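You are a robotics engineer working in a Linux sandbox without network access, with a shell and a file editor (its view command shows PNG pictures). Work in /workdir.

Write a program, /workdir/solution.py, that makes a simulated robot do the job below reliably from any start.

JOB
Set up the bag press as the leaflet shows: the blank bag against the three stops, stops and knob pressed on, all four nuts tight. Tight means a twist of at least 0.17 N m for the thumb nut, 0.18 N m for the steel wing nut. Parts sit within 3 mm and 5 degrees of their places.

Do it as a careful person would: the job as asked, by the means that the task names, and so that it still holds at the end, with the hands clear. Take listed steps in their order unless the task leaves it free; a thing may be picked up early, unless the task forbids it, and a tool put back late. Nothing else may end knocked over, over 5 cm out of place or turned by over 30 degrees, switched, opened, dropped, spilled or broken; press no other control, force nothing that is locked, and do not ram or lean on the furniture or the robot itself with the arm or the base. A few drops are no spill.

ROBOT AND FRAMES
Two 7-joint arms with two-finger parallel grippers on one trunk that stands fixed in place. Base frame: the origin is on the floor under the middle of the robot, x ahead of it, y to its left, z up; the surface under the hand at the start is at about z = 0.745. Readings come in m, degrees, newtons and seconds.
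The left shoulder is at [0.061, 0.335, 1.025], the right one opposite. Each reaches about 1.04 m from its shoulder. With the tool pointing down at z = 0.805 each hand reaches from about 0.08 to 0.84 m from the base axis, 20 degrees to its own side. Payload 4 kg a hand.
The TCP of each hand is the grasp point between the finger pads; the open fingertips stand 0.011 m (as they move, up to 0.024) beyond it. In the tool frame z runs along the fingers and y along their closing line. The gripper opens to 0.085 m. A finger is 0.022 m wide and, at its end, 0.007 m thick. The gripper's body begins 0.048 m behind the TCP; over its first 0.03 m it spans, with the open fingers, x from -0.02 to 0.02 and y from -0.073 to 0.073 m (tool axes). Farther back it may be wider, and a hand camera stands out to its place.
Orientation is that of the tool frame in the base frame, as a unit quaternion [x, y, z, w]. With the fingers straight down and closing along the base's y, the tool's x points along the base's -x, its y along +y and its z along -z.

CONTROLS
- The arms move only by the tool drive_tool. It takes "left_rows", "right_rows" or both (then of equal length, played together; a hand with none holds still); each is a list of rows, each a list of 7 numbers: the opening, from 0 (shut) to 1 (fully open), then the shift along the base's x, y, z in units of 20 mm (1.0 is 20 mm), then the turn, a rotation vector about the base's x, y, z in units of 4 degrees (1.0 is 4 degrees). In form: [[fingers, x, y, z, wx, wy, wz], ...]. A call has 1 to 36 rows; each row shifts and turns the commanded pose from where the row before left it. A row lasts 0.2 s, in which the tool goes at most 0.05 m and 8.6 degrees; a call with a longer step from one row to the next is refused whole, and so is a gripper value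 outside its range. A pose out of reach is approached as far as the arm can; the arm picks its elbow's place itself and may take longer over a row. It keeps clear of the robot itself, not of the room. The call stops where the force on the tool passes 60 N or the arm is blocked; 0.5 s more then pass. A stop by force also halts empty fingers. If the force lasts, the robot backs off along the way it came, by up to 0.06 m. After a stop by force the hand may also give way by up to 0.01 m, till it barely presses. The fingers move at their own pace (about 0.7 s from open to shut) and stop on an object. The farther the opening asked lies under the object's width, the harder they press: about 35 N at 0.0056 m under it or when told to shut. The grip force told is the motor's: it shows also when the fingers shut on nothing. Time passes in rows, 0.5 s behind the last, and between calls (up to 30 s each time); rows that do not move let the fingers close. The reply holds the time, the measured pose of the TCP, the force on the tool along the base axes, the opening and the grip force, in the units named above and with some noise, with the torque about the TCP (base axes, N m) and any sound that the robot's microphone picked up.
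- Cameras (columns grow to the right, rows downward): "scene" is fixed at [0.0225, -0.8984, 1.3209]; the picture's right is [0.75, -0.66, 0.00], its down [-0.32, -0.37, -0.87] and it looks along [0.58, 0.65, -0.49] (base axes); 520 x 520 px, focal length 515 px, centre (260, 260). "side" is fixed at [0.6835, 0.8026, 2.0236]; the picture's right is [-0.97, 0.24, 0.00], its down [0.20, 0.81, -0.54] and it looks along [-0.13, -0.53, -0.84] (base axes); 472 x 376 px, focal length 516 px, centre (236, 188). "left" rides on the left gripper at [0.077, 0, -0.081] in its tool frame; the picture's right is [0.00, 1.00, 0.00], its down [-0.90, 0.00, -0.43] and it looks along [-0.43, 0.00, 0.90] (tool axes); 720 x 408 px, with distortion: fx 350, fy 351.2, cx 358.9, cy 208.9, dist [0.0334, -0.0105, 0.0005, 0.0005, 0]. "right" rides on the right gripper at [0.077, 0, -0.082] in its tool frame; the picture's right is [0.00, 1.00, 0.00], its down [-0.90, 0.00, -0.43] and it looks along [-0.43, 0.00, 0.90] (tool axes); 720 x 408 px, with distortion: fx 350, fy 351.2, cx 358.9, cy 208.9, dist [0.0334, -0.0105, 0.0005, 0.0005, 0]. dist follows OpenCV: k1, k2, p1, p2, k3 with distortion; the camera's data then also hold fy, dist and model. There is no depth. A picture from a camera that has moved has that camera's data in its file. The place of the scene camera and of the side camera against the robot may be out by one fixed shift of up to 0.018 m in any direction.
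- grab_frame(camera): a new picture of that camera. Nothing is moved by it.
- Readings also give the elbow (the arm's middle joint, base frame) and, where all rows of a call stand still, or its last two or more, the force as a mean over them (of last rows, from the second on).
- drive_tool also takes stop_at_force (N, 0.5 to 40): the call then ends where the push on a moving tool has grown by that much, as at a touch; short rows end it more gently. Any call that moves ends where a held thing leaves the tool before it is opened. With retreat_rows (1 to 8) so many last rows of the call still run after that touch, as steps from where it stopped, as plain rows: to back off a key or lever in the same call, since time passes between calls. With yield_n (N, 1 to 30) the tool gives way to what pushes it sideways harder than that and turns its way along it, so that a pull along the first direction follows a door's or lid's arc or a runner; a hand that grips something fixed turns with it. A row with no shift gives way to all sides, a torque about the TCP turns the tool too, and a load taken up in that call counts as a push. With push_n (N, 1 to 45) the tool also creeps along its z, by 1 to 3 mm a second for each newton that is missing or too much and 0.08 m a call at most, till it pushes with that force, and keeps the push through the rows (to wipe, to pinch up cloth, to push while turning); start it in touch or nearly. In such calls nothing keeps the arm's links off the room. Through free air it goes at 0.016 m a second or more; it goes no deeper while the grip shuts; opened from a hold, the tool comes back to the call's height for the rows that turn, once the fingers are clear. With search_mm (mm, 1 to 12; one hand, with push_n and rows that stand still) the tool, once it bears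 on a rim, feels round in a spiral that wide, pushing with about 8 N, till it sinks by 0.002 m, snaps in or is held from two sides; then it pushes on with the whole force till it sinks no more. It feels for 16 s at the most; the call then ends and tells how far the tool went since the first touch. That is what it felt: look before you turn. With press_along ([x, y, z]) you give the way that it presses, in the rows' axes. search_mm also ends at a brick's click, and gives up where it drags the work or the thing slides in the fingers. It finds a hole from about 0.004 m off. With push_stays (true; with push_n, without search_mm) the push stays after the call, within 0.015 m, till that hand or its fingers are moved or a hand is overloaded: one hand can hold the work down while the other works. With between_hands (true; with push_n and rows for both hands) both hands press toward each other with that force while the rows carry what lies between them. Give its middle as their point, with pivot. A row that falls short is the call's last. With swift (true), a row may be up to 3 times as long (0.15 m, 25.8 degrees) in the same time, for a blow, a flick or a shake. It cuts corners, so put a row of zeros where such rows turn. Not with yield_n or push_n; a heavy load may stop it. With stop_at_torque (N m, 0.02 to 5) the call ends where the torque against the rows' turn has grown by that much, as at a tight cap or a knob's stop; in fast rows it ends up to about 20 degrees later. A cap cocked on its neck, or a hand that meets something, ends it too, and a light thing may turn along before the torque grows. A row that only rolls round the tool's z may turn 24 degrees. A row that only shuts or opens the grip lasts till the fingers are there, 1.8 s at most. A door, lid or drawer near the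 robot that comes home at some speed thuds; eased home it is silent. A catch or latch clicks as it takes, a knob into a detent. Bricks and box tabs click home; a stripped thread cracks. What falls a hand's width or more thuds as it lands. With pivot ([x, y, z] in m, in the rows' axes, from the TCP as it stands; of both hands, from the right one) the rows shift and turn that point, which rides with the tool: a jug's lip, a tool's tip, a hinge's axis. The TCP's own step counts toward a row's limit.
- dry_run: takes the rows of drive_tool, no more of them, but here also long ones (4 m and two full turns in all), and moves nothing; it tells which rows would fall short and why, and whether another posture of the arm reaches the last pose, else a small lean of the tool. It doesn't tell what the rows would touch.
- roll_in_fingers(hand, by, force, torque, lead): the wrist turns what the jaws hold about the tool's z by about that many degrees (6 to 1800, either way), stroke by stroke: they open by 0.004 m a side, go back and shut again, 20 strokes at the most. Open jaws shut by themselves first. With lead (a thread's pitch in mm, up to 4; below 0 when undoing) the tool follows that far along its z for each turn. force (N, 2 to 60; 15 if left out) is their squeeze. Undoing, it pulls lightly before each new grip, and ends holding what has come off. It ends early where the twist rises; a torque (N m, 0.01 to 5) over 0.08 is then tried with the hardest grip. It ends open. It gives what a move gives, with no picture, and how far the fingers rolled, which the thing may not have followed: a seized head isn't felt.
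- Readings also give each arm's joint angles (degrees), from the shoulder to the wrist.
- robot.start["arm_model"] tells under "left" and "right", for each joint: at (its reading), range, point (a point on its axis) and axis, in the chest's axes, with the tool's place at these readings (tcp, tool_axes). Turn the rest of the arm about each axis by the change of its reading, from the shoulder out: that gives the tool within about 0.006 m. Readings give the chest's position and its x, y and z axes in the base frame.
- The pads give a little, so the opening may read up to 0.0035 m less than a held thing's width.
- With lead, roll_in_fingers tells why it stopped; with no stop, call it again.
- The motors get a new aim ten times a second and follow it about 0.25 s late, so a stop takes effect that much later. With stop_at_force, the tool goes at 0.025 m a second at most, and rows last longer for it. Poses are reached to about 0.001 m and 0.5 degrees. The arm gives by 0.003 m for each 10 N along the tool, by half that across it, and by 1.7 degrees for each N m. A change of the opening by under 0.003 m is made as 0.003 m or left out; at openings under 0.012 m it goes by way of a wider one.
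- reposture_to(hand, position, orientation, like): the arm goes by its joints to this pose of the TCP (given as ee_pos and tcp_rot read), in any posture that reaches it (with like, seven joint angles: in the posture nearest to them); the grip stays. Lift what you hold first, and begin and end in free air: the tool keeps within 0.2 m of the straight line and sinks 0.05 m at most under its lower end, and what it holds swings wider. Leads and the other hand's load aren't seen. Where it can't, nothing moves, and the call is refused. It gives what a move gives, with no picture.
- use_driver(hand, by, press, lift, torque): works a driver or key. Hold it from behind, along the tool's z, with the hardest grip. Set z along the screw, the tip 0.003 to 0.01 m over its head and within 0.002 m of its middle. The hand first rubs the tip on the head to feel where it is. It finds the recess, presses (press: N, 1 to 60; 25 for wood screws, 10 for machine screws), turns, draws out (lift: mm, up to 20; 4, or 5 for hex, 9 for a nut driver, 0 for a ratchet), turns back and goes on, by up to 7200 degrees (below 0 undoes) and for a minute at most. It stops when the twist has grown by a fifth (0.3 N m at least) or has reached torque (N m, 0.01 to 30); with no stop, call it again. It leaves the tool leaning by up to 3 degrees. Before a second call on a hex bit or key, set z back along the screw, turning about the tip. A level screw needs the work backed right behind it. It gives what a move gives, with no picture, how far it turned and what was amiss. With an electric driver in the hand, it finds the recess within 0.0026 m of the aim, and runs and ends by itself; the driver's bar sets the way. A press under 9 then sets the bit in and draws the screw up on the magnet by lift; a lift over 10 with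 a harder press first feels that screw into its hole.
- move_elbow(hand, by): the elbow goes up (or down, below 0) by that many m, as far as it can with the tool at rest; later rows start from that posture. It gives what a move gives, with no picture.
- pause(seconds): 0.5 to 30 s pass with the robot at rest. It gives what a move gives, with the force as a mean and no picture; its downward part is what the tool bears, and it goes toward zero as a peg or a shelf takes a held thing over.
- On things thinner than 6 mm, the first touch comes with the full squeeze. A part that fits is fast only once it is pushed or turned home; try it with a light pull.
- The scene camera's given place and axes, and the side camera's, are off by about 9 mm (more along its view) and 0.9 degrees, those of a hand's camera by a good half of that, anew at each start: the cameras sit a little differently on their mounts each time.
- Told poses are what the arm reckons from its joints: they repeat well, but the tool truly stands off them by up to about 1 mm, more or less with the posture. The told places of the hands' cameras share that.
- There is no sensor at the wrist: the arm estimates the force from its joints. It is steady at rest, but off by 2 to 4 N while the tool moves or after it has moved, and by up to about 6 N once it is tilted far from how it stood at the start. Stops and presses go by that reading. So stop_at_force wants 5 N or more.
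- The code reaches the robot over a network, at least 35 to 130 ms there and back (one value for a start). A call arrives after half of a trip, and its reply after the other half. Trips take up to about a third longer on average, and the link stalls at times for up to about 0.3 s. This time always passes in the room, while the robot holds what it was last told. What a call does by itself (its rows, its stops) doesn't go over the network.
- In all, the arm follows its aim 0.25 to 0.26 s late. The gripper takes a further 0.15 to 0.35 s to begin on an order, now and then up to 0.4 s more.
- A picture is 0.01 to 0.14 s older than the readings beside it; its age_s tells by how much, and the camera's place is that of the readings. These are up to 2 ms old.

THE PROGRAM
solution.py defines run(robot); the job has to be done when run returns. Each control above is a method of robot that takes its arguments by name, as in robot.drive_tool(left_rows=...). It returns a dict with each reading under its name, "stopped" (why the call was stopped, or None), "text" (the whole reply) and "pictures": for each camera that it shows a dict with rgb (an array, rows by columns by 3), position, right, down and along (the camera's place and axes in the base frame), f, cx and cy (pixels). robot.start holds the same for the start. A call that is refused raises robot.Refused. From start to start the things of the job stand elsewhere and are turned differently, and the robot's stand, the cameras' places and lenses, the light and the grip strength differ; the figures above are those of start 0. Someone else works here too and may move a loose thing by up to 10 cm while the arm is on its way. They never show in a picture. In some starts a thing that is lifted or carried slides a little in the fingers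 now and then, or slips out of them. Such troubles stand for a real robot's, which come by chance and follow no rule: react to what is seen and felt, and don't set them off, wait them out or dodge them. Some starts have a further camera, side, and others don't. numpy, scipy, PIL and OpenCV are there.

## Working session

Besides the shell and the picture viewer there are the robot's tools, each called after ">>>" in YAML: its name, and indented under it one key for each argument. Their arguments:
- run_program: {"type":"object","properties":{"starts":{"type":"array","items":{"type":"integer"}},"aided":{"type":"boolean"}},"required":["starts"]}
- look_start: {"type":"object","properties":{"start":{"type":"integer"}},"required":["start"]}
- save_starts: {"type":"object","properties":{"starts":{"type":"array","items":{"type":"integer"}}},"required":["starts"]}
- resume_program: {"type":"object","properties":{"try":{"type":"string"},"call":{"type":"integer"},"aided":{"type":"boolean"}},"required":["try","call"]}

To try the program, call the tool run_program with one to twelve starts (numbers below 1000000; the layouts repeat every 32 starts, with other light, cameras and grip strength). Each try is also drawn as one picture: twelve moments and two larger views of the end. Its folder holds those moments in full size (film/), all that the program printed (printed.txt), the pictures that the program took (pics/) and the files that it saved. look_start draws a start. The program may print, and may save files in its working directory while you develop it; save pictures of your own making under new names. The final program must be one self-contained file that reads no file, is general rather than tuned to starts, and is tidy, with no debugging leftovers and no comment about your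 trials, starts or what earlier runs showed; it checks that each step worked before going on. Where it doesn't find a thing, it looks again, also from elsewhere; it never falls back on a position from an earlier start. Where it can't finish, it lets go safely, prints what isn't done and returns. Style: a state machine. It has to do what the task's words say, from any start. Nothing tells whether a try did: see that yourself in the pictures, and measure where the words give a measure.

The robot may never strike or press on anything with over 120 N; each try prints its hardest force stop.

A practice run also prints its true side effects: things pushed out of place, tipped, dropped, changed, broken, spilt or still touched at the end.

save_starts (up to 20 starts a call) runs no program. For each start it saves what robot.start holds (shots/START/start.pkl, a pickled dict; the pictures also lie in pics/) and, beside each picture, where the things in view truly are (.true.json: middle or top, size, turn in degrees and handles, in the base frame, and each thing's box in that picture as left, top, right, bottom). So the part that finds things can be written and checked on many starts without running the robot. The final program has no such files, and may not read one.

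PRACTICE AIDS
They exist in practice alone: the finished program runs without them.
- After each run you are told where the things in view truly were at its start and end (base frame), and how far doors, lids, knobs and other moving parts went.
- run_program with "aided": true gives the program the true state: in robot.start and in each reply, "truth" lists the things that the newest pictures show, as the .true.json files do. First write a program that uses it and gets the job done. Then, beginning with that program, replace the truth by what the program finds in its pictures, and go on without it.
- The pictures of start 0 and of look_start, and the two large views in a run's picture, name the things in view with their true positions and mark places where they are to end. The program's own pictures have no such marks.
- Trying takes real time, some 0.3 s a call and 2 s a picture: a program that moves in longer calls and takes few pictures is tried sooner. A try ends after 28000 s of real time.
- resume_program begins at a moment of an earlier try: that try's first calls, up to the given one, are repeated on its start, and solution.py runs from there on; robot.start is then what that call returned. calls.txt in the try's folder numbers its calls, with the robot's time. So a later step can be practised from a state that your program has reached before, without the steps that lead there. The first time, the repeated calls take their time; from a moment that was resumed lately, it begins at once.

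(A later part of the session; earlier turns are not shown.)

View /workdir/tmp/a.png

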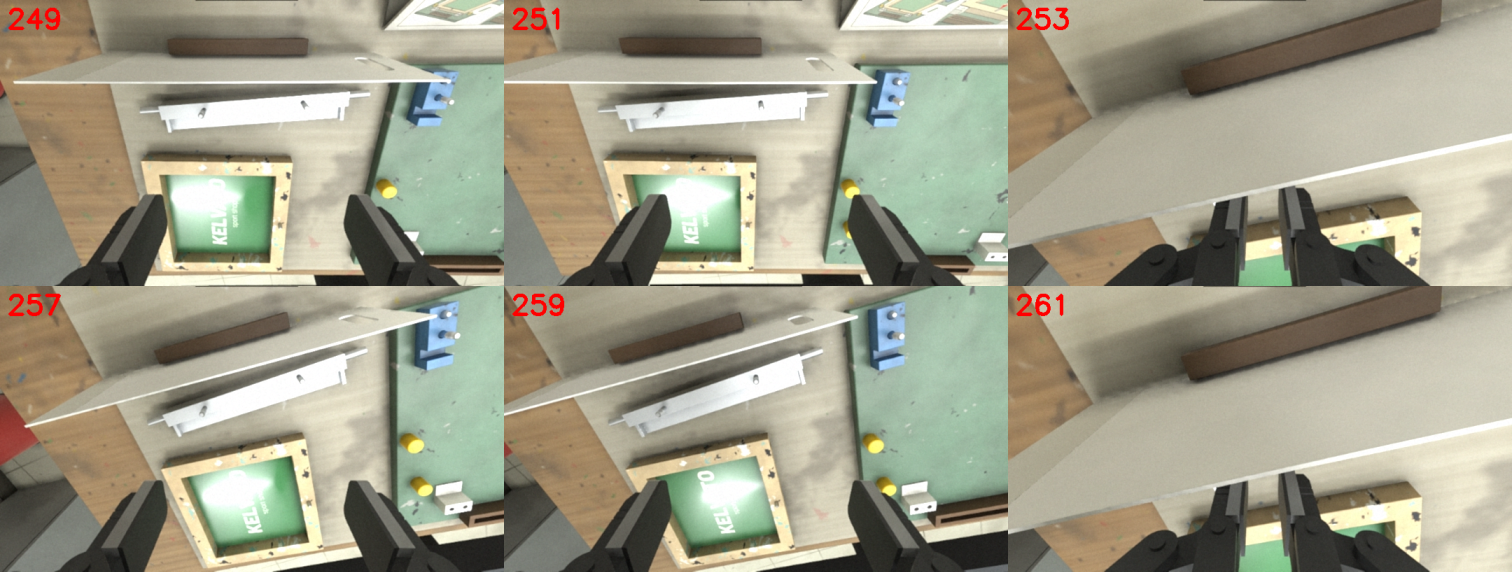

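```bash
cd /workdir && cat src/b_things.py src/c_arm.py; grep -h "transfer" -B1 runs/03[79]*/log.txt | grep -A1 "plan hinge bar" | grep transfer | cut -c1-150
```

```text
# ---------------------------------------------------------------- kinds of things

ROUND = [placed(yaw=yaw) for yaw in range(0, 360, 15)]
TWO_WAYS = [Pose(), placed(yaw=180)]


class Kind:
    """A kind of thing: its shape, its pieces' colours, and the motions that leave it the same.

    A pinch is a way to grip it: the middle between the pads, the closing line, the width (mm) and a cost.
    The fingers may take it askew by one of its skews; it then swings square to them as it is lifted.
    """

    def __init__(self, name, shape, tones, pinches=(), same=(Pose(),), count=1, skews=(0,)):
        self.name, self.shape, self.pinches, self.same, self.count, self.skews = name, shape, pinches, same, count, skews
        self.tone = tones[0]
        self.spots = [(tone, *self._face_spots(piece))
                      for tone, piece in zip(itertools.chain(tones, itertools.repeat(tones[-1])), shape.pieces) if tone]

    def _face_spots(self, piece):
        """Points spread over a piece's bare faces, with their normals."""
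        hull, random = ConvexHull(piece), np.random.default_rng(0)
        a, b, c = piece[hull.simplices].transpose(1, 0, 2)
        area = np.linalg.norm(np.cross(b - a, c - a), axis=1)
        face = random.choice(len(area), int(np.clip(area.sum() / (8 * MM) ** 2, 6, 80)), p=area / area.sum())
        points = np.einsum("nk,nkd->nd", random.dirichlet((1, 1, 1), len(face)), piece[hull.simplices[face]])
        normals = hull.equations[face, :3]
        bare = ~self.shape.contains(points + 0.2 * MM * normals)
        for centre, _, radius in self.shape.marks:
            bare &= np.linalg.norm(points - centre, axis=1) > radius + MM
        return points[bare], normals[bare]

    def lying(self, downs, apart):
        """It on the level z = 0 with its middle over the origin, once for each distinct one of its own directions down."""
        found = []
        for down in downs:
            if all(angle_between(same.R @ down, -pose.R[2]) > apart for same in self.same for pose in found):
                R = Rotation.align_vectors([-Z], [down])[0].as_matrix()
                found.append(Pose(np.r_[-(R @ self.shape.centre)[:2], -(self.shape.corners @ R[2]).min()], R))
        return found

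    def restings(self):
        """The ways in which it stays lying on a level surface; upright comes first."""
        low, high = self.shape.corners.min(0), self.shape.corners.max(0)
        inside = low + (high - low) * np.random.default_rng(0).random((4000, 3))
        corners = self.shape.corners - inside[self.shape.contains(inside)].mean(0)
        downs = []
        for *down, height in sorted(np.unique(ConvexHull(corners).equations.round(6), axis=0), key=lambda plane: plane[2]):
            foot = self.lying([np.array(down)], 0)[0].R @ corners[corners @ down + height > -0.05 * MM].T
            if ConvexHull(foot[:2].T, qhull_options="QJ").equations[:, 2].max() < 0.03 * height:
                downs.append(np.array(down))
        return self.lying(downs, 9)

    def holds(self):
        return Grasps(self, False)

    def takes(self):
        return Grasps(self, True) if any(self.skews) else self.holds

    def leanings(self):
        """All the other ways in which it may lie when something props it up."""
        return self.lying(unit(np.random.default_rng(0).normal(size=(300, 3))), 24)


class Grasps:
    """All poses of the tool, in a thing's frame, at which the fingers hold one of its pinches, or else take it."""

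    def __init__(self, kind, taking):
        found = []
        for middle, axis, width, cost in kind.pinches:
            across, middle = Z if axis[2] == 0 else np.cross(axis, X), np.array(middle) * MM
            for side, angle, depth in itertools.product((1, -1), range(0, 360, 5), (0, 2.5, 5, 8, 11)):
                along = turn(axis, angle) @ -across
                tool = Pose(middle + (depth * MM - fingertip(width * MM)) * along, np.c_[np.cross(side * axis, along), side * axis, along])
                if box_gaps(tool.inv(kind.shape.points[::2]), hand_boxes((width + 4) * MM)).min() > 1.2 * MM:
                    for skew in kind.skews:
                        pose = tool.turned(turn(tool.R[:, 0], skew * taking), middle)
                        found.append((pose.p, pose.R, (width + abs(skew * taking) / 3) * MM, cost + 1.2 * ((depth - 9) / 9) ** 2 + abs(skew) / 6))
        self.p, self.R, self.width, self.cost = map(np.array, zip(*found))

    def __getitem__(self, index):
        return Pose(self.p[index], self.R[index])

    def at(self, poses):
        """The tool's places and rotations, by grasp and by pose of the thing."""
        p, R = np.array([pose.p for pose in poses]), np.array([pose.R for pose in poses])
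        return p + np.einsum("sij,gj->gsi", R, self.p), R @ self.R[:, None]


class Thing:
    def __init__(self, kind, pose, rating=0.0):
        self.kind, self.shape, self.pose, self.rating = kind, kind.shape, pose, rating
        self.base = self.in_hand = None
        self.evidence, self.troubles = 0.0, 0

    @property
    def place(self):
        return self.pose(self.shape.centre)

    @property
    def telling_line(self):
        """The line of sight that shows how it lies: the two ends of a stop differ only by a hole, and the bag is thin."""
        return self.pose.R[:, 2] if self.kind in (STOP, BAG) else Z


PLATE = Kind("plate", PLATE_SHAPE, ["green", "wood"])
PINS = Kind("plate's pins", PINS_SHAPE, [None])
MAT = Kind("mat", MAT_SHAPE, ["plain"])
LEAFLET = Kind("leaflet", LEAFLET_SHAPE, ["plain"])
EASEL = Kind("leaflet's easel", EASEL_SHAPE, [None])
HOLDER = Kind("holder", HOLDER_SHAPE, ["wood"])
BAG_STAND = Kind("bag's stand", BAG_STAND_SHAPE, ["wood"])
STOP = Kind("stop", STOP_SHAPE, ["yellow"], [((0, 0, 10), X, 18, 0)], ROUND, 3)
REST = Kind("rest", REST_SHAPE, ["white"], [((0, 0, 13), X, 32, 0), ((0, 0, 13), Y, 16, 0.2), ((0, 0, 11), Z, 22, 0.5)], count=2)
BLOCK = Kind("hinge block", BLOCK_SHAPE, ["blue"],
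             [((0, 6, 12), X, 24, 0), ((0, -2.5, 12), Y, 56, 0.6), ((0, 7, 10.5), Z, 21, 0.5)], count=2)
BAR = Kind("hinge bar", BAR_SHAPE, ["plain"], [((0, 8, 14), Y, 16, 0), ((0, 8, 11), Z, 22, 0.5)], skews=(0, -6, 6, -12, 12, -16, 16))
KEEPER = Kind("keeper", KEEPER_SHAPE, ["black"],
              [((0, 7, 4.5), X, 24, 0), ((0, -12, 4.5), X, 24, 0.5), ((0, -3, 4.5), Y, 56, 0.6), ((0, -3, 4.5), Z, 9, 0.5)],
              [Pose(), Pose((0, 0, 9 * MM), turn(Y, 180))], 2)
THUMB_NUT = Kind("thumb nut", THUMB_NUT_SHAPE, ["yellow"], [((0, 0, 10.6), X, 23.4, 0)], ROUND, 2)
BAG = Kind("bag", BAG_SHAPE, ["plain"], [((x, 47, 0.5), Z, 4, abs(x) / 150) for x in (-80, -40, 0, 40)], skews=(0, -4, 4, -8, 8))
SCREEN = Kind("screen", SCREEN_SHAPE, ["wood"] * 4 + ["green", None],
              [((-90, 0, 12), X, 20, 0), ((90, 0, 12), X, 20, 0), ((0, 85, 12), Y, 20, 0.3)])
JAW = Kind("jaw", JAW_SHAPE, ["red"],
           [((0, -2, 4.2), X, 24, 0), ((0, 3, -0.5), X, 24, 1.5), ((0, -6, 4.2), Y, 40, 0.6), ((0, -10, 4.2), Z, 8.3, 0.5)], count=2)
WING_NUT = Kind("wing nut", WING_NUT_SHAPE, ["steel"], [((0, 0, 8), Y, 15, 0), ((0, 0, 17), X, 39.4, 1)], TWO_WAYS, 2)
KNOB = Kind("knob", KNOB_SHAPE, ["black"], [((0, 0, 19), X, 24, 0)], ROUND)
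SQUEEGEE = Kind("squeegee", SQUEEGEE_SHAPE, ["wood", "orange"],
                [((0, 0, 55), Y, 17.2, 0), ((40, 0, 50), Y, 17.2, 0.7), ((25, 0, 32.8), Z, 65.6, 0.5)], TWO_WAYS)
SMALL_KINDS = [STOP, REST, BLOCK, KEEPER, THUMB_NUT, JAW, WING_NUT, KNOB]
LOOSE_KINDS = [BAG, SCREEN, SQUEEGEE, HOLDER, BAR] + SMALL_KINDS


def lookalikes(tone):
    return [kind for kind in SMALL_KINDS if kind.tone == tone or {kind.tone, tone} == {"white", "steel"}]


# ---------------------------------------------------------------- the arms

def tool_rotation(yaw, lean=(0, 0, 0)):
    """The tool pointing down with its camera toward the yaw, then leant by a level rotation vector."""
    return Rotation.from_rotvec(lean, degrees=True).as_matrix() @ turn(Z, yaw) @ DOWN


def yaw_and_lean(R):
    lean = unit(np.cross(-Z, R[:, 2])) * angle_between(-Z, R[:, 2])
    return heading(Rotation.from_rotvec(lean, degrees=True).inv().apply(R[:, 0])), lean


def distance(a, b):
    """One figure for how far two poses lie apart: a degree counts as a millimetre."""
    return np.linalg.norm(a.p - b.p) + np.linalg.norm(rotation_vector(a.R @ b.R.T)) * MM


class Arm:
    """One arm with its gripper and its camera."""

    def __init__(self, robot, side):
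        self.robot, self.side = robot, side
        self.outward = -Y if side == "right" else Y
        self.shoulder = SHOULDER * (1, self.outward[1], 1)
        self.easy_spot = 0.75 * self.shoulder + 0.45 * X
        self.news = ""
        self.read(robot.start)
        self.aim, self.yaw = self.pose, yaw_and_lean(self.pose.R)[0]
        self.asked_opening = self.opening
        self.told_camera = self.pose.inv @ View(robot.start["pictures"][side]).told
        self.mount, self.grey = Pose(), np.ones(3)
        self.missed = []

    def read(self, reply):
        def value(name):
            return np.array(reply[f"{self.side}_{name}"], float)

        self.reply = reply
        self.news += reply.get("text") or ""
        self.pose = Pose(value("ee_pos"), Rotation.from_quat(value("tcp_rot")).as_matrix())
        self.opening, self.force, self.torque = float(value("opening")), value("contact_force"), value("ft_torque")
        self.elbow = value("elbow")

    def posture(self, p, R):
        """With the elbow upright: the wrist's distance from the shoulder, and its twist, bend and winding."""
        def signed(a, b, about):
            return np.degrees(np.arctan2((np.cross(a, b) * about).sum(-1), (a * b).sum(-1)))

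        along = R[..., 2]
        reach = p - WRIST_BEHIND * along - self.shoulder
        span = np.linalg.norm(reach, axis=-1, keepdims=True)
        elbow_axis = unit(np.cross(Z, reach))
        cosine = np.clip((span ** 2 + FOREARM ** 2 - UPPER_ARM ** 2) / (2 * span * FOREARM), -1, 1)
        forearm = (cosine * reach - np.sqrt(1 - cosine ** 2) * np.cross(reach, elbow_axis)) / span
        hinge = unit(np.cross(forearm, along))
        return span[..., 0], signed(elbow_axis, hinge, forearm), signed(forearm, along, hinge), signed(hinge, -R[..., 1], -along)

    def strain(self, p, R):
        """How awkward these poses are for the arm: 0 where it is at ease, infinite out of its reach."""
        span, twist, bend, wind = self.posture(p, R)
        strain = (ramp(span, 0.7, 0.726) + ramp(span, 0.3, 0.255) + 2 * ramp(bend, 22, 8) + ramp(bend, 100, 112)
                  + ramp(np.abs(twist), 60, 115) + 0.3 * ramp(np.abs(wind), 90, 155) + 2 * ramp(np.abs(wind), 155, 180))
        for pose in self.missed:
            strain = strain + 8 * (np.linalg.norm(p - pose.p, axis=-1) < 0.06) * ((R * pose.R).sum((-2, -1)) > 2.7)
        apart = np.linalg.norm((p - WRIST_BEHIND * R[..., 2] - self.shoulder * (1, -1, 1))[..., :2], axis=-1)
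        return np.where((span > 0.255) & (span < 0.726) & (bend < 112) & (np.abs(twist) < 115) & (apart > 0.21), strain, np.inf)

    def winding(self, pose, yaw):
        """How far the wrist is wound at this pose with this unwrapped yaw."""
        plain = yaw - heading(pose.p - WRIST_BEHIND * pose.R[:, 2] - self.shoulder)
        return plain + np.clip(wrap(self.posture(pose.p, pose.R)[3] - plain), -60, 60)

    def course(self, waypoints, pace=0.045, swing=8.0):
        """Poses from the aim through the waypoints, a row apart, each with its unwrapped yaw."""
        here, yaw = self.aim, self.yaw
        steps = []
        for there in waypoints:
            lean = yaw_and_lean(here.R)[1]
            new_yaw, new_lean = yaw_and_lean(there.R)
            new_yaw = yaw + wrap(new_yaw - yaw)
            if np.linalg.norm(there.p - here.p) > 0.1 or abs(new_yaw - yaw) > 20:
                new_yaw -= 360 * round(self.winding(there, new_yaw) / 360)
            sweep = abs(new_yaw - yaw) + np.linalg.norm(new_lean - lean)
            count = int(np.ceil(max(np.linalg.norm(there.p - here.p) / pace, sweep / swing, 1e-6)))
            for s in np.arange(1, count + 1) / count:
                part_yaw = yaw + s * (new_yaw - yaw)
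                steps.append((Pose(here.p + s * (there.p - here.p), tool_rotation(part_yaw, lean + s * (new_lean - lean))), part_yaw))
            here, yaw = there, new_yaw
        return steps

    def rows(self, poses):
        return [[float(np.clip(self.asked_opening / FULL_OPENING, 0, 1)), *((b.p - a.p) / 0.02).tolist(),
                 *(rotation_vector(b.R @ a.R.T) / 4).tolist()] for a, b in zip([self.aim] + poses, poses)]

    def drive(self, rows, **options):
        self.read(self.robot.drive_tool(**{f"{self.side}_rows": rows}, **options))
        return self.reply["stopped"]

    def take_pose_as_aim(self):
        """After a call that ended elsewhere than planned: the last joint tells which way the wrist is wound."""
        self.aim, self.yaw = self.pose, yaw_and_lean(self.pose.R)[0]
        wound = -self.outward[1] * self.reply[f"{self.side}_joint angles"][6]
        self.yaw += 360 * round((wound - self.winding(self.pose, self.yaw)) / 360)

    def move(self, *waypoints, opening=None, pace=0.045, swing=8.0, **options):
        """Goes through the waypoints; tells whether nothing stopped it.  The aim follows the robot's commanded pose."""
        if opening is not None:
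            self.asked_opening = opening
        steps = self.course(waypoints, pace, swing)
        for first in range(0, len(steps), 36):
            poses = [pose for pose, _ in steps[first:first + 36]]
            stopped = self.drive(self.rows(poses), **options)
            if stopped and "row's line" in stopped and "stop_at_force" in options:
                along = unit(poses[-1].p - ([self.aim] + poses)[-2].p)
                self.aim = poses[-1].shifted(along * (along @ (self.pose.p - poses[-1].p)))
                return False
            if stopped or "now the measured one" in self.reply["text"]:
                self.take_pose_as_aim()
                return False
            self.aim, self.yaw = steps[first + len(poses) - 1]
        log_miss(self)  #DEV
        return True

    def trim(self):
        """In free air, takes up half of what the aim and the measured pose have drifted apart."""
        half_turn = Rotation.from_rotvec(rotation_vector(self.pose.R @ self.aim.R.T) / 2, degrees=True).as_matrix()
        self.aim = Pose((self.aim.p + self.pose.p) / 2, half_turn @ self.aim.R)

    def set_opening(self, opening):
        self.asked_opening = opening
        if self.drive(self.rows([self.aim])) and "now the measured one" in self.reply["text"]:
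            self.take_pose_as_aim()

    def let_go(self, opening):
        """Opens the fingers; tells the twist about the upright that they bore till then."""
        twist = self.torque[2]
        self.set_opening(opening)
        return twist - self.torque[2]

    def feel_down(self, force):
        """Presses down, feels round in a spiral where it bears on a rim, and eases off a push that stays."""
        self.drive(self.rows([self.aim] * 2), push_n=force, search_mm=4, press_along=[0, 0, -1])
        self.take_pose_as_aim()
        if not self.reply["stopped"] and np.linalg.norm(self.force) > 5:
            self.aim = self.pose.shifted(-GIVE_PER_NEWTON * self.force)
            self.move(self.pose, pace=0.004)

    def raise_elbow(self):
        """Brings the elbow back upright if it has swung aside."""
        reach = self.pose.p - WRIST_BEHIND * self.pose.R[:, 2] - self.shoulder
        along = unit(reach)
        bulge = self.elbow - self.shoulder - along * (along @ (self.elbow - self.shoulder))
        upright = unit(Z - along * along[2]) * np.linalg.norm(bulge)
        if angle_between(bulge, upright) > 25 and upright[2] - bulge[2] > 0.012:
            self.read(self.robot.move_elbow(hand=self.side, by=float(upright[2] - bulge[2])))
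            self.take_pose_as_aim()

    def unwind(self):
        """From free air, goes by its joints to an easy posture high over the bench."""
        home = Pose(self.shoulder + (0.36, 0, 0.09), DOWN)
        self.read(self.robot.reposture_to(hand=self.side, position=home.p.tolist(), like=[0, 15, 0, 85, 0, 80, 0],
                                          orientation=Rotation.from_matrix(home.R).as_quat().tolist()))
        self.aim, self.yaw = home, 0.0

    def picture(self):
        """A picture is older than the camera's place that comes with it, so the arm is given time to come to rest."""
        time.sleep(0.3)
        return self.robot.grab_frame(camera=self.side)["pictures"][self.side]

    def view(self, picture, opening=None):
        view = View(picture, self.mount, self.grey)
        view.hand = view.told @ self.told_camera.inv
        view.blockers = [(finger_shape(round((opening or self.opening) / MM)), view.hand, 0.6 * MM)]
        return view

    def look(self):
        return self.view(self.picture())
   transfer left final 4.8 w 16.0 pick [0.643 0.283 0.788] -89.1 [-4.9 -16.5 0] put [0.651 -0.028 0.808] -90.1 [-5.0 0.007 0]
   transfer left final 5.2 w 16.0 pick [0.644 0.235 0.788] -88.6 [-9.8 -16.9 0] put [0.652 -0.074 0.807] -90.1 [-10.0 0.011 0]
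   transfer left final 0.842 w 16.0 pick [0.543 0.216 0.786] 4.0 [0.402 1.031 -0] put [0.649 0.022 0.808] 90.1 [-0 -0 0]
   transfer left final 4.7 w 16.0 pick [0.641 0.284 0.789] -89.9 [-0.193 -16.4 0] put [0.648 -0.029 0.808] -90.0 [0 -0 0]
   transfer left final 8.1 w 16.0 pick [0.739 0.386 0.786] -87.8 [-14.2 -14.3 0] put [0.75 0.075 0.807] -90.1 [-15.0 0.029 0]
   transfer left final 5.2 w 16.0 pick [0.693 0.335 0.787] -89.5 [-5.0 -16.1 0] put [0.698 0.023 0.808] -90.1 [-5.0 0.008 0]
   transfer left final 5.6 w 16.0 pick [0.59 0.385 0.791] 90.7 [-4.9 -16.4 0] put [0.599 0.072 0.81] 90.0 [-5.0 -0.003 0]
   transfer left final 1.191 w 16.0 pick [0.561 0.278 0.784] 90.2 [4.8 -0.309 0] put [0.598 -0.129 0.802] -90.0 [-5.0 -0.002 0]
   transfer right final 8.3 w 16.0 pick [0.74 0.174 0.788] 87.3 [19.4 -16.6 0] put [0.749 -0.138 0.809] 90.0 [20.0 -0.014 0]
   transfer left final 5.8 w 16.0 pick [0.642 0.284 0.785] -89.9 [-0.149 -16.1 0] put [0.649 -0.028 0.805] -90.0 [0 -0 0]
   transfer left final 0.155 w 16.0 pick [0.572 -0.035 0.802] 30.1 [2.5 -4.5 0] put [0.65 -0.028 0.802] -90.0 [-5.0 0.001 0]
   transfer right final 5.8 w 16.0 pick [0.54 0.232 0.788] 90.0 [-0.26 -16.2 0] put [0.549 -0.08 0.808] 89.9 [0 -0 0]
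   transfer left ROUGH 2.1 w 5.7 pick [0.608 0.329 0.804] -15.0 [0 -0 0] put [0.529 0.037 0.823] -15.0 [0 -0 0]
   transfer left ROUGH 2.1 w 5.7 pick [0.608 0.329 0.804] -15.0 [0 -0 0] put [0.529 0.037 0.823] -15.0 [0 -0 0]
   transfer left ROUGH 2.1 w 5.7 pick [0.608 0.329 0.805] -15.0 [-0 -0 0] put [0.529 0.039 0.824] -15.0 [-0 -0 0]
   transfer left ROUGH 2.1 w 5.7 pick [0.608 0.329 0.804] -15.0 [0 -0 0] put [0.529 0.039 0.823] -15.0 [0 -0 0]
   transfer left ROUGH 2.1 w 5.7 pick [0.608 0.329 0.804] -15.0 [0 -0 0] put [0.529 0.039 0.823] -15.0 [0 -0 0]
   transfer left ROUGH 2.1 w 5.7 pick [0.608 0.329 0.804] -15.0 [0 0 -0] put [0.529 0.039 0.823] -15.0 [0 0 -0]
   transfer left ROUGH 2.1 w 5.7 pick [0.608 0.329 0.805] -15.0 [-0 0 0] put [0.529 0.039 0.823] -15.0 [-0 0 0]
   transfer left ROUGH 2.1 w 5.7 pick [0.608 0.329 0.805] -15.0 [0 0 -0] put [0.529 0.039 0.824] -15.0 [0 0 -0]
   transfer left final 6.0 w 16.0 pick [0.692 0.287 0.788] -88.5 [-9.8 -16.3 0] put [0.699 -0.025 0.807] -90.0 [-10.0 0.005 0]
```

```bash
cd /workdir && cat src/f_world.py
```

```text
# ---------------------------------------------------------------- what is known of the bench

RESTING, FREE = (6, 6, 0.8, 0.7, 0.7, 15), (6, 6, 5, 15, 15, 15)
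DOUBTFUL, LIKELY, SURE = 0.6, 0.76, 0.85
BENCH, BAG_CORNER = (-570, 570, -215, 380), (-480, -180, 20, 290)
BENCH_FRONT = -0.306
STANDING = Pose((0, 0, 0.061), turn(X, 93))


def best(things):
    return max(things, key=lambda thing: thing.rating, default=None)


def nearest_resting(kind, pose):
    """The resting that is most like this pose, and the thing's own direction that points up in it."""
    ways = [(resting, same.R.T @ resting.R[2]) for resting in kind.restings for same in kind.same]
    return min(ways, key=lambda way: angle_between(way[1], pose.R[2]))


class World:
    """The things found so far, each where it was last seen."""

    def __init__(self):
        self.things, self.hunches = [], []
        self.plate = self.mat = None

    def all(self, *kinds):
        return [thing for thing in self.things if thing.kind in kinds]

    def one(self, kind):
        return self.plate if kind is PLATE else self.all(kind)[0]

    def loose(self, *kinds):
        return [thing for thing in self.all(*kinds) if not thing.base]

    def others(self, *things):
        return [thing for thing in self.things if thing not in things]

    def forget(self, *things):
        self.things = self.others(*things)

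    def without(self, *things):
        world = copy.copy(self)
        world.forget(*things)
        return world

    def riders(self, base):
        """The base with all that is fitted to it."""
        return [base] + [rider for thing in self.things if thing.base is base for rider in self.riders(thing)]

    def shift(self, base, motion):
        for thing in self.riders(base):
            thing.pose = motion @ thing.pose

    def missing(self, kind):
        return len(self.all(kind)) < kind.count

    def open_hunches(self):
        """The unclear patches that could be a part that is still missing."""
        return [hunch for hunch in self.hunches if any(map(self.missing, hunch[1]))]

    def area(self, x0, x1, y0, y1, z, cell):
        """A chart of this part of the bench, given in mm in the plate's frame."""
        corners = self.plate.pose(box(x0, x1, y0, y1, 0, 0) * MM)
        return Chart(corners.min(0), corners.max(0), z, cell)

    def ground(self, points, *but):
        """The height of the bench, the mat, the plate or the screen under the points."""
        level = np.full(len(points), BENCH_LEVEL)
        for surface in (self.mat, self.plate):
            inside = (np.abs(surface.pose.inv(points)[:, :2]) < surface.shape.corners[:, :2].max(0)).all(1)
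            level[inside] = surface.pose.p[2]
        for screen in self.all(SCREEN):
            if screen not in but and screen.pose.tilt < 5:
                beyond_mesh = (np.abs(screen.pose.inv(points)[:, :2]) - (0.08, 0.075)).max(1)
                level = np.where(beyond_mesh < 0.02, screen.pose.p[2] + 0.02 * (beyond_mesh > 0), level)
        return level

    def levels(self, place, reach):
        """The heights on which a thing near this place may lie."""
        return sorted(set(self.ground(place + lathe([(0, 0), (reach, 0)], sides=8))))

    def dress(self, views, *but, flat=False):
        """The views, knowing of all things but these; with `flat`, the lying bag and screen count as ground."""
        surfaces = [(thing, 0) for thing in (self.mat, self.plate) if thing]
        surfaces += [(thing, height * MM) for kind, height in ((BAG, 1), (SCREEN, 0.5), (SCREEN, 20))
                     for thing in self.all(kind) if flat and thing.pose.tilt < 5]
        return [view.among(self.others(*but) + [self.plate] * flat, surfaces) for view in views]

    def overlap(self, thing, *but):
        """The share of the thing that would lie inside other things."""
        points = thing.pose(thing.shape.points)
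        inside = points[:, 2] < self.ground(points, thing, *but) - 4 * MM
        for other in self.others(thing, *but):
            if np.linalg.norm(other.place - thing.place) < other.shape.radius + thing.shape.radius:
                inside |= other.shape.contains(other.pose.inv(points), -0.5 * MM)
        return inside.mean()

    def clearance(self, boxes, pose, *but, enough=0.02):
        """How far these boxes stay from the ground and from all things but these."""
        corners, back = pose(box_corners(boxes)), pose.inv
        gap = min(enough, (corners[:, 2] - self.ground(corners, *self.all(SCREEN))).min())
        things = [self.plate] + self.others(*but)
        roughly = box_gaps(back([thing.place for thing in things]), boxes) - [thing.shape.radius for thing in things]
        for thing in itertools.compress(things, roughly < gap):
            gap = min(gap, box_gaps((back @ thing.pose)(thing.shape.points), boxes).min(),
                      thing.shape.gaps(thing.pose.inv(corners)).min())
        return gap

    def has_room(self, thing, pose):
        """Whether the thing could stand here, on one level and clear of all else."""
        return (np.ptp(self.ground(pose(thing.shape.corners), thing)) < MM
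                and self.clearance(thing.shape.boxes, pose.raised(0.02), thing) > 6 * MM
                and self.overlap(Thing(thing.kind, pose), thing) == 0)

    def nearest_obstacle(self, thing):
        """The loose part that crowds this one most, or None."""
        def room(other):
            points = other.pose(other.shape.points)
            apart = np.linalg.norm(points[:, :2] - thing.place[:2], axis=1) - (points[:, 2] - thing.place[2])
            return apart.min() + 0.03 * other.troubles

        return min((other for other in self.loose(SQUEEGEE, BAR, *SMALL_KINDS) if other is not thing and room(other) < 0.08),
                   key=room, default=None)

    def free_spots(self, thing, wishes, highest=PLATE_LEVEL):
        """For each wished place, a level spot near it with room for the thing."""
        chart = self.area(*BENCH, 0, 5 * MM)
        level = self.ground(chart.grid.reshape(-1, 3), *self.all(SCREEN)).reshape(chart.shape).astype(np.float32)
        free = ((cv2.dilate(level, None) == cv2.erode(level, None)) & (level > MAT_LEVEL - MM) & (level < highest + MM)).astype(np.uint8)
        for other in self.others(thing):
            for piece in other.shape.pieces:
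                cells = (other.pose(piece)[:, :2] - chart.low) / chart.cell
                cv2.fillConvexPoly(free, cv2.convexHull(np.round(cells[:, ::-1]).astype(np.int32)), 0)
        room = cv2.distanceTransform(free, cv2.DIST_L2, 3) * chart.cell - min(thing.shape.radius, 0.05)
        costs = [np.linalg.norm(chart.grid[..., :2] - wish[:2], axis=2) / 0.1 + 3 * ramp(room, 0.06, 0.01) + 9 * (room < 0.01)
                 for wish in wishes]
        cells = {np.unravel_index(cost.argmin(), chart.shape) for cost in costs}
        return [np.r_[chart.grid[cell][:2], level[cell]] for cell in sorted(cells)]

    # ------------------------------------------------------------ small parts

    def likeliest(self, sightings):
        """The sightings in order: first the one that is best borne out, explains most, and lies as things do."""
        most = max(thing.evidence for thing in sightings) + 1

        def likelihood(thing):
            resting, up = nearest_resting(thing.kind, thing.pose)
            on_a_step = len(self.levels(thing.place, thing.shape.radius)) > 1
            propped = ramp(angle_between(up, thing.pose.R[2]), 2, 6) * (0.03 if on_a_step else 0.1)
            return (thing.rating + 0.3 * np.log((thing.evidence + 1) / most) + 0.08 * (resting is thing.kind.restings[0])
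                    - propped - self.overlap(thing))

        return sorted(sightings, key=likelihood, reverse=True)

    def settle(self, thing, eye):
        """Slides the thing along the line of sight till it touches the ground; pictures tell its distance least well."""
        up = nearest_resting(thing.kind, thing.pose)[1]
        if angle_between(up, thing.pose.R[2]) < 4 and thing.kind in SMALL_KINDS:
            thing.pose = thing.pose.turned(Rotation.align_vectors([Z], [thing.pose.R @ up])[0].as_matrix(), thing.place)
        points = thing.pose(thing.shape.points)
        gaps = [(points[:, 2] - self.ground(points + shift, thing)).min() for shift in lathe([(0, 0), (2 * MM, 0)], sides=4)]
        gap, sight = min(gaps, key=abs), unit(eye - thing.place)
        if abs(gap) < 5 * MM:
            thing.pose = thing.pose.shifted(-gap * sight / sight[2])

    def identify(self, views, kinds, place, thorough=False, hints=()):
        """The small part of one of these kinds that best explains what shows at this place."""
        views = nearest_views(views, place, 3)
        kinds = [kind for kind in kinds if self.missing(kind) or self.loose(kind)]
        if not views:
            return None
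        levels = self.levels(place, 0.015)

        def guesses(ways, count):
            ranked = {kind: silhouette_guesses(views, kind, place, ways(kind)) for kind in kinds}
            most = max(found[0][0] for found in ranked.values())
            return [(kind, pose) for kind in kinds for cover, pose in ranked[kind][:count] if cover >= min(0.6 * most, most)]

        found = [sighting(views, kind, fit(views[:2], kind.shape, pose, RESTING, (5, 3, 2)))
                 for kind, pose in guesses(lambda kind: [way.raised(z) for way in kind.restings for z in levels], 14)]
        found += [sighting(views, thing.kind, fit(views, thing.shape, thing.pose, RESTING)) for thing in hints]
        found = self.likeliest(found)[:4]
        if len(views) > 1 and found[0].rating > 0.4:
            found += [sighting(views, thing.kind, fit(views, thing.shape, thing.pose, FREE, (5, 4, 3, 2, 2))) for thing in found]
            if thorough and best(found).rating < 1:
                found += [sighting(views, kind, fit(views, kind.shape, pose, FREE, (8, 6, 4, 3, 2, 2)))
                          for kind, pose in guesses(lambda kind: [way.raised(levels[0]) for way in kind.leanings], 40)]
        return self.likeliest(found)[0]

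    def patches(self, views, tones, levels):
        """Patches of these colours on things of about these heights: (tone, place), the clearest first."""
        found = [patch for level in levels for patch in colour_patches(views, self.area(*BENCH, level + 8 * MM, 1.5 * MM), tones)
                 if level == levels[np.abs(np.subtract(levels, self.ground(patch[2][None]))).argmin()]]
        return [(tone, np.r_[place[:2], self.ground(place[None])[0] + 8 * MM]) for _, tone, place in sorted(found, key=lambda patch: -patch[0])]

    def spot_small_parts(self, views, kinds, anywhere=False):
        """Adds the missing parts of these kinds that the views clearly show; unclear patches become hunches."""
        levels, patience = ((MAT_LEVEL, PLATE_LEVEL, PLATE_LEVEL + 0.022), 30) if anywhere else ((MAT_LEVEL,), 12)
        tried = [hunch[1:] for hunch in self.hunches]
        for tone, place in self.patches(self.dress(views, flat=anywhere), sorted({kind.tone for kind in kinds}), levels):
            alike = lookalikes(tone)
            taken = any(np.linalg.norm((thing.place - place)[:2]) < thing.shape.radius for thing in self.all(*SMALL_KINDS))
            again = any(alike == kinds_tried and np.linalg.norm((place - there)[:2]) < 0.012 for kinds_tried, there in tried)
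            printed = not anywhere and any((np.abs(screen.pose.inv(place)[:2]) < 0.1).all() for screen in self.all(SCREEN))
            if taken or again or printed or not patience or not any(self.missing(kind) for kind in alike if kind in kinds):
                continue
            tried.append((alike, place))
            thing = self.identify(self.dress(views, flat=anywhere), alike, place)
            if not (thing and self.admit(thing, SURE)):
                self.hunches.append((thing.rating - 0.05 * len(self.hunches) if thing else 0.0, alike, place))
                patience -= 1

    def admit(self, thing, least):
        """Adds a sighting that is good enough; if there are then too many of its kind, the worst one goes."""
        if thing.rating < least or self.overlap(thing) > 0.2 or self.mat.pose.inv(thing.place)[1] < BENCH_FRONT:
            return False
        self.things.append(thing)
        self.forget(*sorted(self.all(thing.kind), key=lambda other: (bool(other.base), other.rating))[:-thing.kind.count])
        return True

    # ------------------------------------------------------------ large things

    def sight(self, views, kind, pose, slack):
        """A sighting of a large thing near this pose."""
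        near = clearest_views(self.dress(views), kind.shape, pose, 4 if kind.shape.radius < 0.2 else len(views))
        return sighting(near, kind, fit(near, kind.shape, pose, slack, (12, 8) * (slack is FREE) + (8, 5, 3, 2, 2)))

    def sight_large(self, views, kind, restings, area, yaws, count=5):
        """Sightings of a large thing that rests in one of these ways within the area."""
        found = []
        for resting in restings:
            points = resting(kind.shape.points)
            lengths = np.array([np.sum(np.abs(points[:, 2] - z) < 2 * MM) for z in points[:, 2]])
            height = points[lengths > 0.5 * lengths.max(), 2].max()
            middle = resting.inv(points[np.abs(points[:, 2] - height) < 2 * MM].mean(0))
            for pose in outline_candidates(self.dress(views), kind.shape, resting, height, area, yaws, count):
                for flip in (0, 180) if np.ptp(yaws) > 150 and kind is not SCREEN else (0,):
                    found.append(self.sight(views, kind, pose.turned(turn(Z, flip), pose(middle)), (8, 8, 0.3, 0.7, 0.7, 3)))
        return found

    def pin_score(self, views, screen, pose):
        """How well the views show the screen's pin where this pose puts it."""
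        pin = Shape(SCREEN_PINS, step=0.7)
        views = clearest_views(self.dress(views, screen), pin, pose, 4)
        return edge_score(views, pin, fit(views, pin, pose, (1, 1, 0.3, 0.01, 0.01, 0.01), (3, 2)))

    def spot_large(self, views, kind, area=BENCH, all_ways=False, hints=()):
        """Adds this large loose thing if the views show it within the area."""
        restings = kind.restings if kind is SQUEEGEE or all_ways and kind is not SCREEN else kind.restings[:1]
        yaws = range(0, 180, 2 if kind.shape.radius > 0.1 else 4)
        chart = self.area(*area, MAT_LEVEL, 2.5 * MM)
        if kind is BAG:
            yaw = round(self.plate.pose.yaw)
            found = self.sight_large(views, BAG, [STANDING], chart, range(yaw - 30, yaw + 31, 2))
            found += [self.sight(views, BAG, best(found).pose @ placed(x * MM), RESTING) for x in (-24, -12, 12, 24)]
        else:
            found = self.sight_large([view.among([self.plate]) for view in views], kind, restings, chart, yaws)
        for rise in (-0.009, 0, 0.01, 0.02) * all_ways:
            found += self.sight_large(views, kind, restings, self.area(-250, 250, -150, 150, PLATE_LEVEL + rise, 2.5 * MM), yaws, 2)
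        hints = [*hints, *(thing.pose for thing in sorted(found, key=lambda thing: -thing.rating)[:8 * all_ways])]
        found += [self.sight(views, kind, pose, slack) for pose in hints for slack in (RESTING, FREE)]
        thing = best(thing for thing in found if self.overlap(thing) < 0.15)
        if not thing or thing.rating < DOUBTFUL + 0.1 * (kind is BAR):
            return None
        if kind is SCREEN:
            thing.pose = max((thing.pose @ way for way in TWO_WAYS), key=lambda pose: self.pin_score(views, thing, pose))
        if kind is BAG and thing.pose.tilt > 60:
            self.things.append(Thing(BAG_STAND, placed(*thing.pose((0, -0.05, 0))[:2], MAT_LEVEL, thing.pose.yaw)))
        self.things.append(thing)
        return thing

    def spot_again(self, views, thing):
        """Looks for the thing at its last place, and then all round; tells whether it shows, else it is forgotten."""
        self.forget(thing, *self.all(BAG_STAND) * (thing.kind is BAG and thing.pose.tilt > 60))
        if thing.kind in SMALL_KINDS:
            least = np.clip(thing.rating - 0.08, DOUBTFUL, LIKELY) if thing.rating else SURE
            seen = self.spot_at(views, lookalikes(thing.kind.tone), thing.place, least, [thing])
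            if not seen:
                known, self.hunches = list(self.things), []
                self.spot_small_parts(views, [thing.kind], True)
                seen = next(iter(self.others(*known)), None)
        else:
            x, y, _ = self.plate.pose.inv(thing.place) / MM
            area = BAG_CORNER if thing.kind is BAG else (x - 120, x + 120, y - 120, y + 120)
            seen = self.spot_large(views, thing.kind, area, thing.troubles > 0, [thing.pose])
        if seen and seen.kind is thing.kind:
            thing.pose, thing.rating = seen.pose, seen.rating
            self.things = self.others(seen) + [thing]
        return thing in self.things

    def spot_at(self, views, kinds, place, least, hints=()):
        """Adds the small part that close views show at this place, if they show it so well, and returns it."""
        thing = self.identify(self.dress(views, flat=True), kinds, place, True, hints)
        if thing:
            self.settle(thing, np.mean([view.pose.p for view in views], 0))
        return thing if thing and self.admit(thing, least) else None

    def spot_plate(self, views):
        """Finds the plate roughly; till the mat and the leaflet are found, all the room behind it counts as taken."""
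        middle = colour_peak(views, "green", Chart((0.1, -0.6), (1.1, 0.6), PLATE_LEVEL, 6 * MM), 0.29)
        plate = best(self.sight_large(views, PLATE, [placed(z=PLATE_THICKNESS)],
                                      Chart(middle - 0.05, middle + 0.05, MAT_LEVEL, 3 * MM), range(-120, -59, 2)))
        if plate and plate.rating > DOUBTFUL:
            self.plate = Thing(PLATE, placed(*plate.pose.p[:2], PLATE_LEVEL, plate.pose.yaw))
            self.mat = Thing(MAT, self.plate.pose.raised(-PLATE_THICKNESS))
            self.things = [Thing(EASEL, self.mat.pose @ placed(x, 0.17)) for x in (-0.05, 0.05)]

    def plate_near(self, views, pose):
        """A sighting of the plate within a few centimetres of this pose."""
        near = clearest_views(views, PLATE_SHAPE, pose, 6)
        pose = fit(near, PLATE_SHAPE, pose, (15, 15, 0.05, 0.005, 0.005, 2), (14, 8, 5, 3))
        pose = slid_onto_edges(near, [PLATE_SHAPE, PINS_SHAPE], pose, 0.027)
        pose = fit(views, WHOLE_PLATE_SHAPE, pose, (2, 2, 0.05, 0.005, 0.005, 0.5), (3, 2, 2))
        return sighting(near, PLATE, placed(*pose.p[:2], PLATE_LEVEL, pose.yaw))

    def track_plate(self, views):
        """Finds where the plate has been shifted to; what is fitted to it has gone along."""
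        yaw, middle = round(self.plate.pose.yaw), self.plate.pose.p[:2]
        found = [self.plate_near(self.dress(views, *self.all(PINS)), self.plate.pose)]
        if found[0].rating < SURE:
            views = self.dress(views, *self.riders(self.plate))
            chart = Chart(middle - 0.12, middle + 0.12, MAT_LEVEL, 3 * MM)
            found += [self.plate_near(views, pose) for pose in
                      outline_candidates(views, PLATE_SHAPE, placed(z=PLATE_THICKNESS), PLATE_THICKNESS, chart, range(yaw - 20, yaw + 21, 2), 3)]
        seen = best(found)
        log("plate", (seen.pose.p - self.plate.pose.p) / MM, seen.pose.yaw - self.plate.pose.yaw, [it.rating for it in found])  #DEV
        if seen.rating > DOUBTFUL:
            self.shift(self.plate, seen.pose @ self.plate.pose.inv)

    def track_stops(self, views):
        """Puts the plate where the three stops on it show."""
        views = self.dress(views, *self.all(STOP, PINS, BAG))
        pose = slid_onto_edges(views, [THREE_STOPS_SHAPE], self.plate.pose, 0.01)
        pose = fit(views, THREE_STOPS_SHAPE, pose, (3, 3, 0.3, 0.01, 0.01, 1), (5, 3, 2, 2))
        self.shift(self.plate, placed(*pose.p[:2], PLATE_LEVEL, pose.yaw) @ self.plate.pose.inv)

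    def spot_fixtures(self, views):
        """Finds the plate exactly, the mat under it and the leaflet's easel behind it."""
        self.things = []
        self.plate.pose = self.plate_near(views, self.plate.pose).pose
        yaw = round(self.plate.pose.yaw)
        mat = best(self.sight_large(views, MAT, [placed(z=MAT_THICKNESS)],
                                    self.area(-200, 200, -150, 200, BENCH_LEVEL, 3 * MM), range(yaw - 6, yaw + 7), 3))
        self.mat.pose = placed(*mat.pose.p[:2], MAT_LEVEL, mat.pose.yaw)
        feet = outline_candidates(views, LEAFLET_SHAPE, Pose(), 3 * MM, self.area(-250, 250, 165, 330, MAT_LEVEL, 2.5 * MM),
                                  np.arange(yaw - 8, yaw + 8, 0.5), 3)
        near = clearest_views(views, LEAFLET_SHAPE, feet[0], 8)
        leaflet = best(sighting(near, LEAFLET, fit(near, LEAFLET_SHAPE, foot @ placed(x * MM), (10, 5, 0.3, 0.1, 0.1, 1), (12, 6, 3)))
                       for foot in feet for x in range(-60, 61, 12))
        self.things = [Thing(PINS, self.plate.pose), Thing(EASEL, leaflet.pose)]
        self.things[0].base = self.plate
        return min(mat.rating, leaflet.rating) > DOUBTFUL

    def spot_loose_things(self, views, kinds, all_ways=False):
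        """Adds what is missing of these kinds, the large ones first."""
        for kind in kinds:
            if kind not in SMALL_KINDS and self.missing(kind):
                self.spot_large(views, kind, BAG_CORNER if kind is BAG else BENCH, all_ways)
        if any(self.missing(kind) for kind in kinds if kind in SMALL_KINDS):
            self.spot_small_parts(views, [kind for kind in kinds if kind in SMALL_KINDS], all_ways)
```

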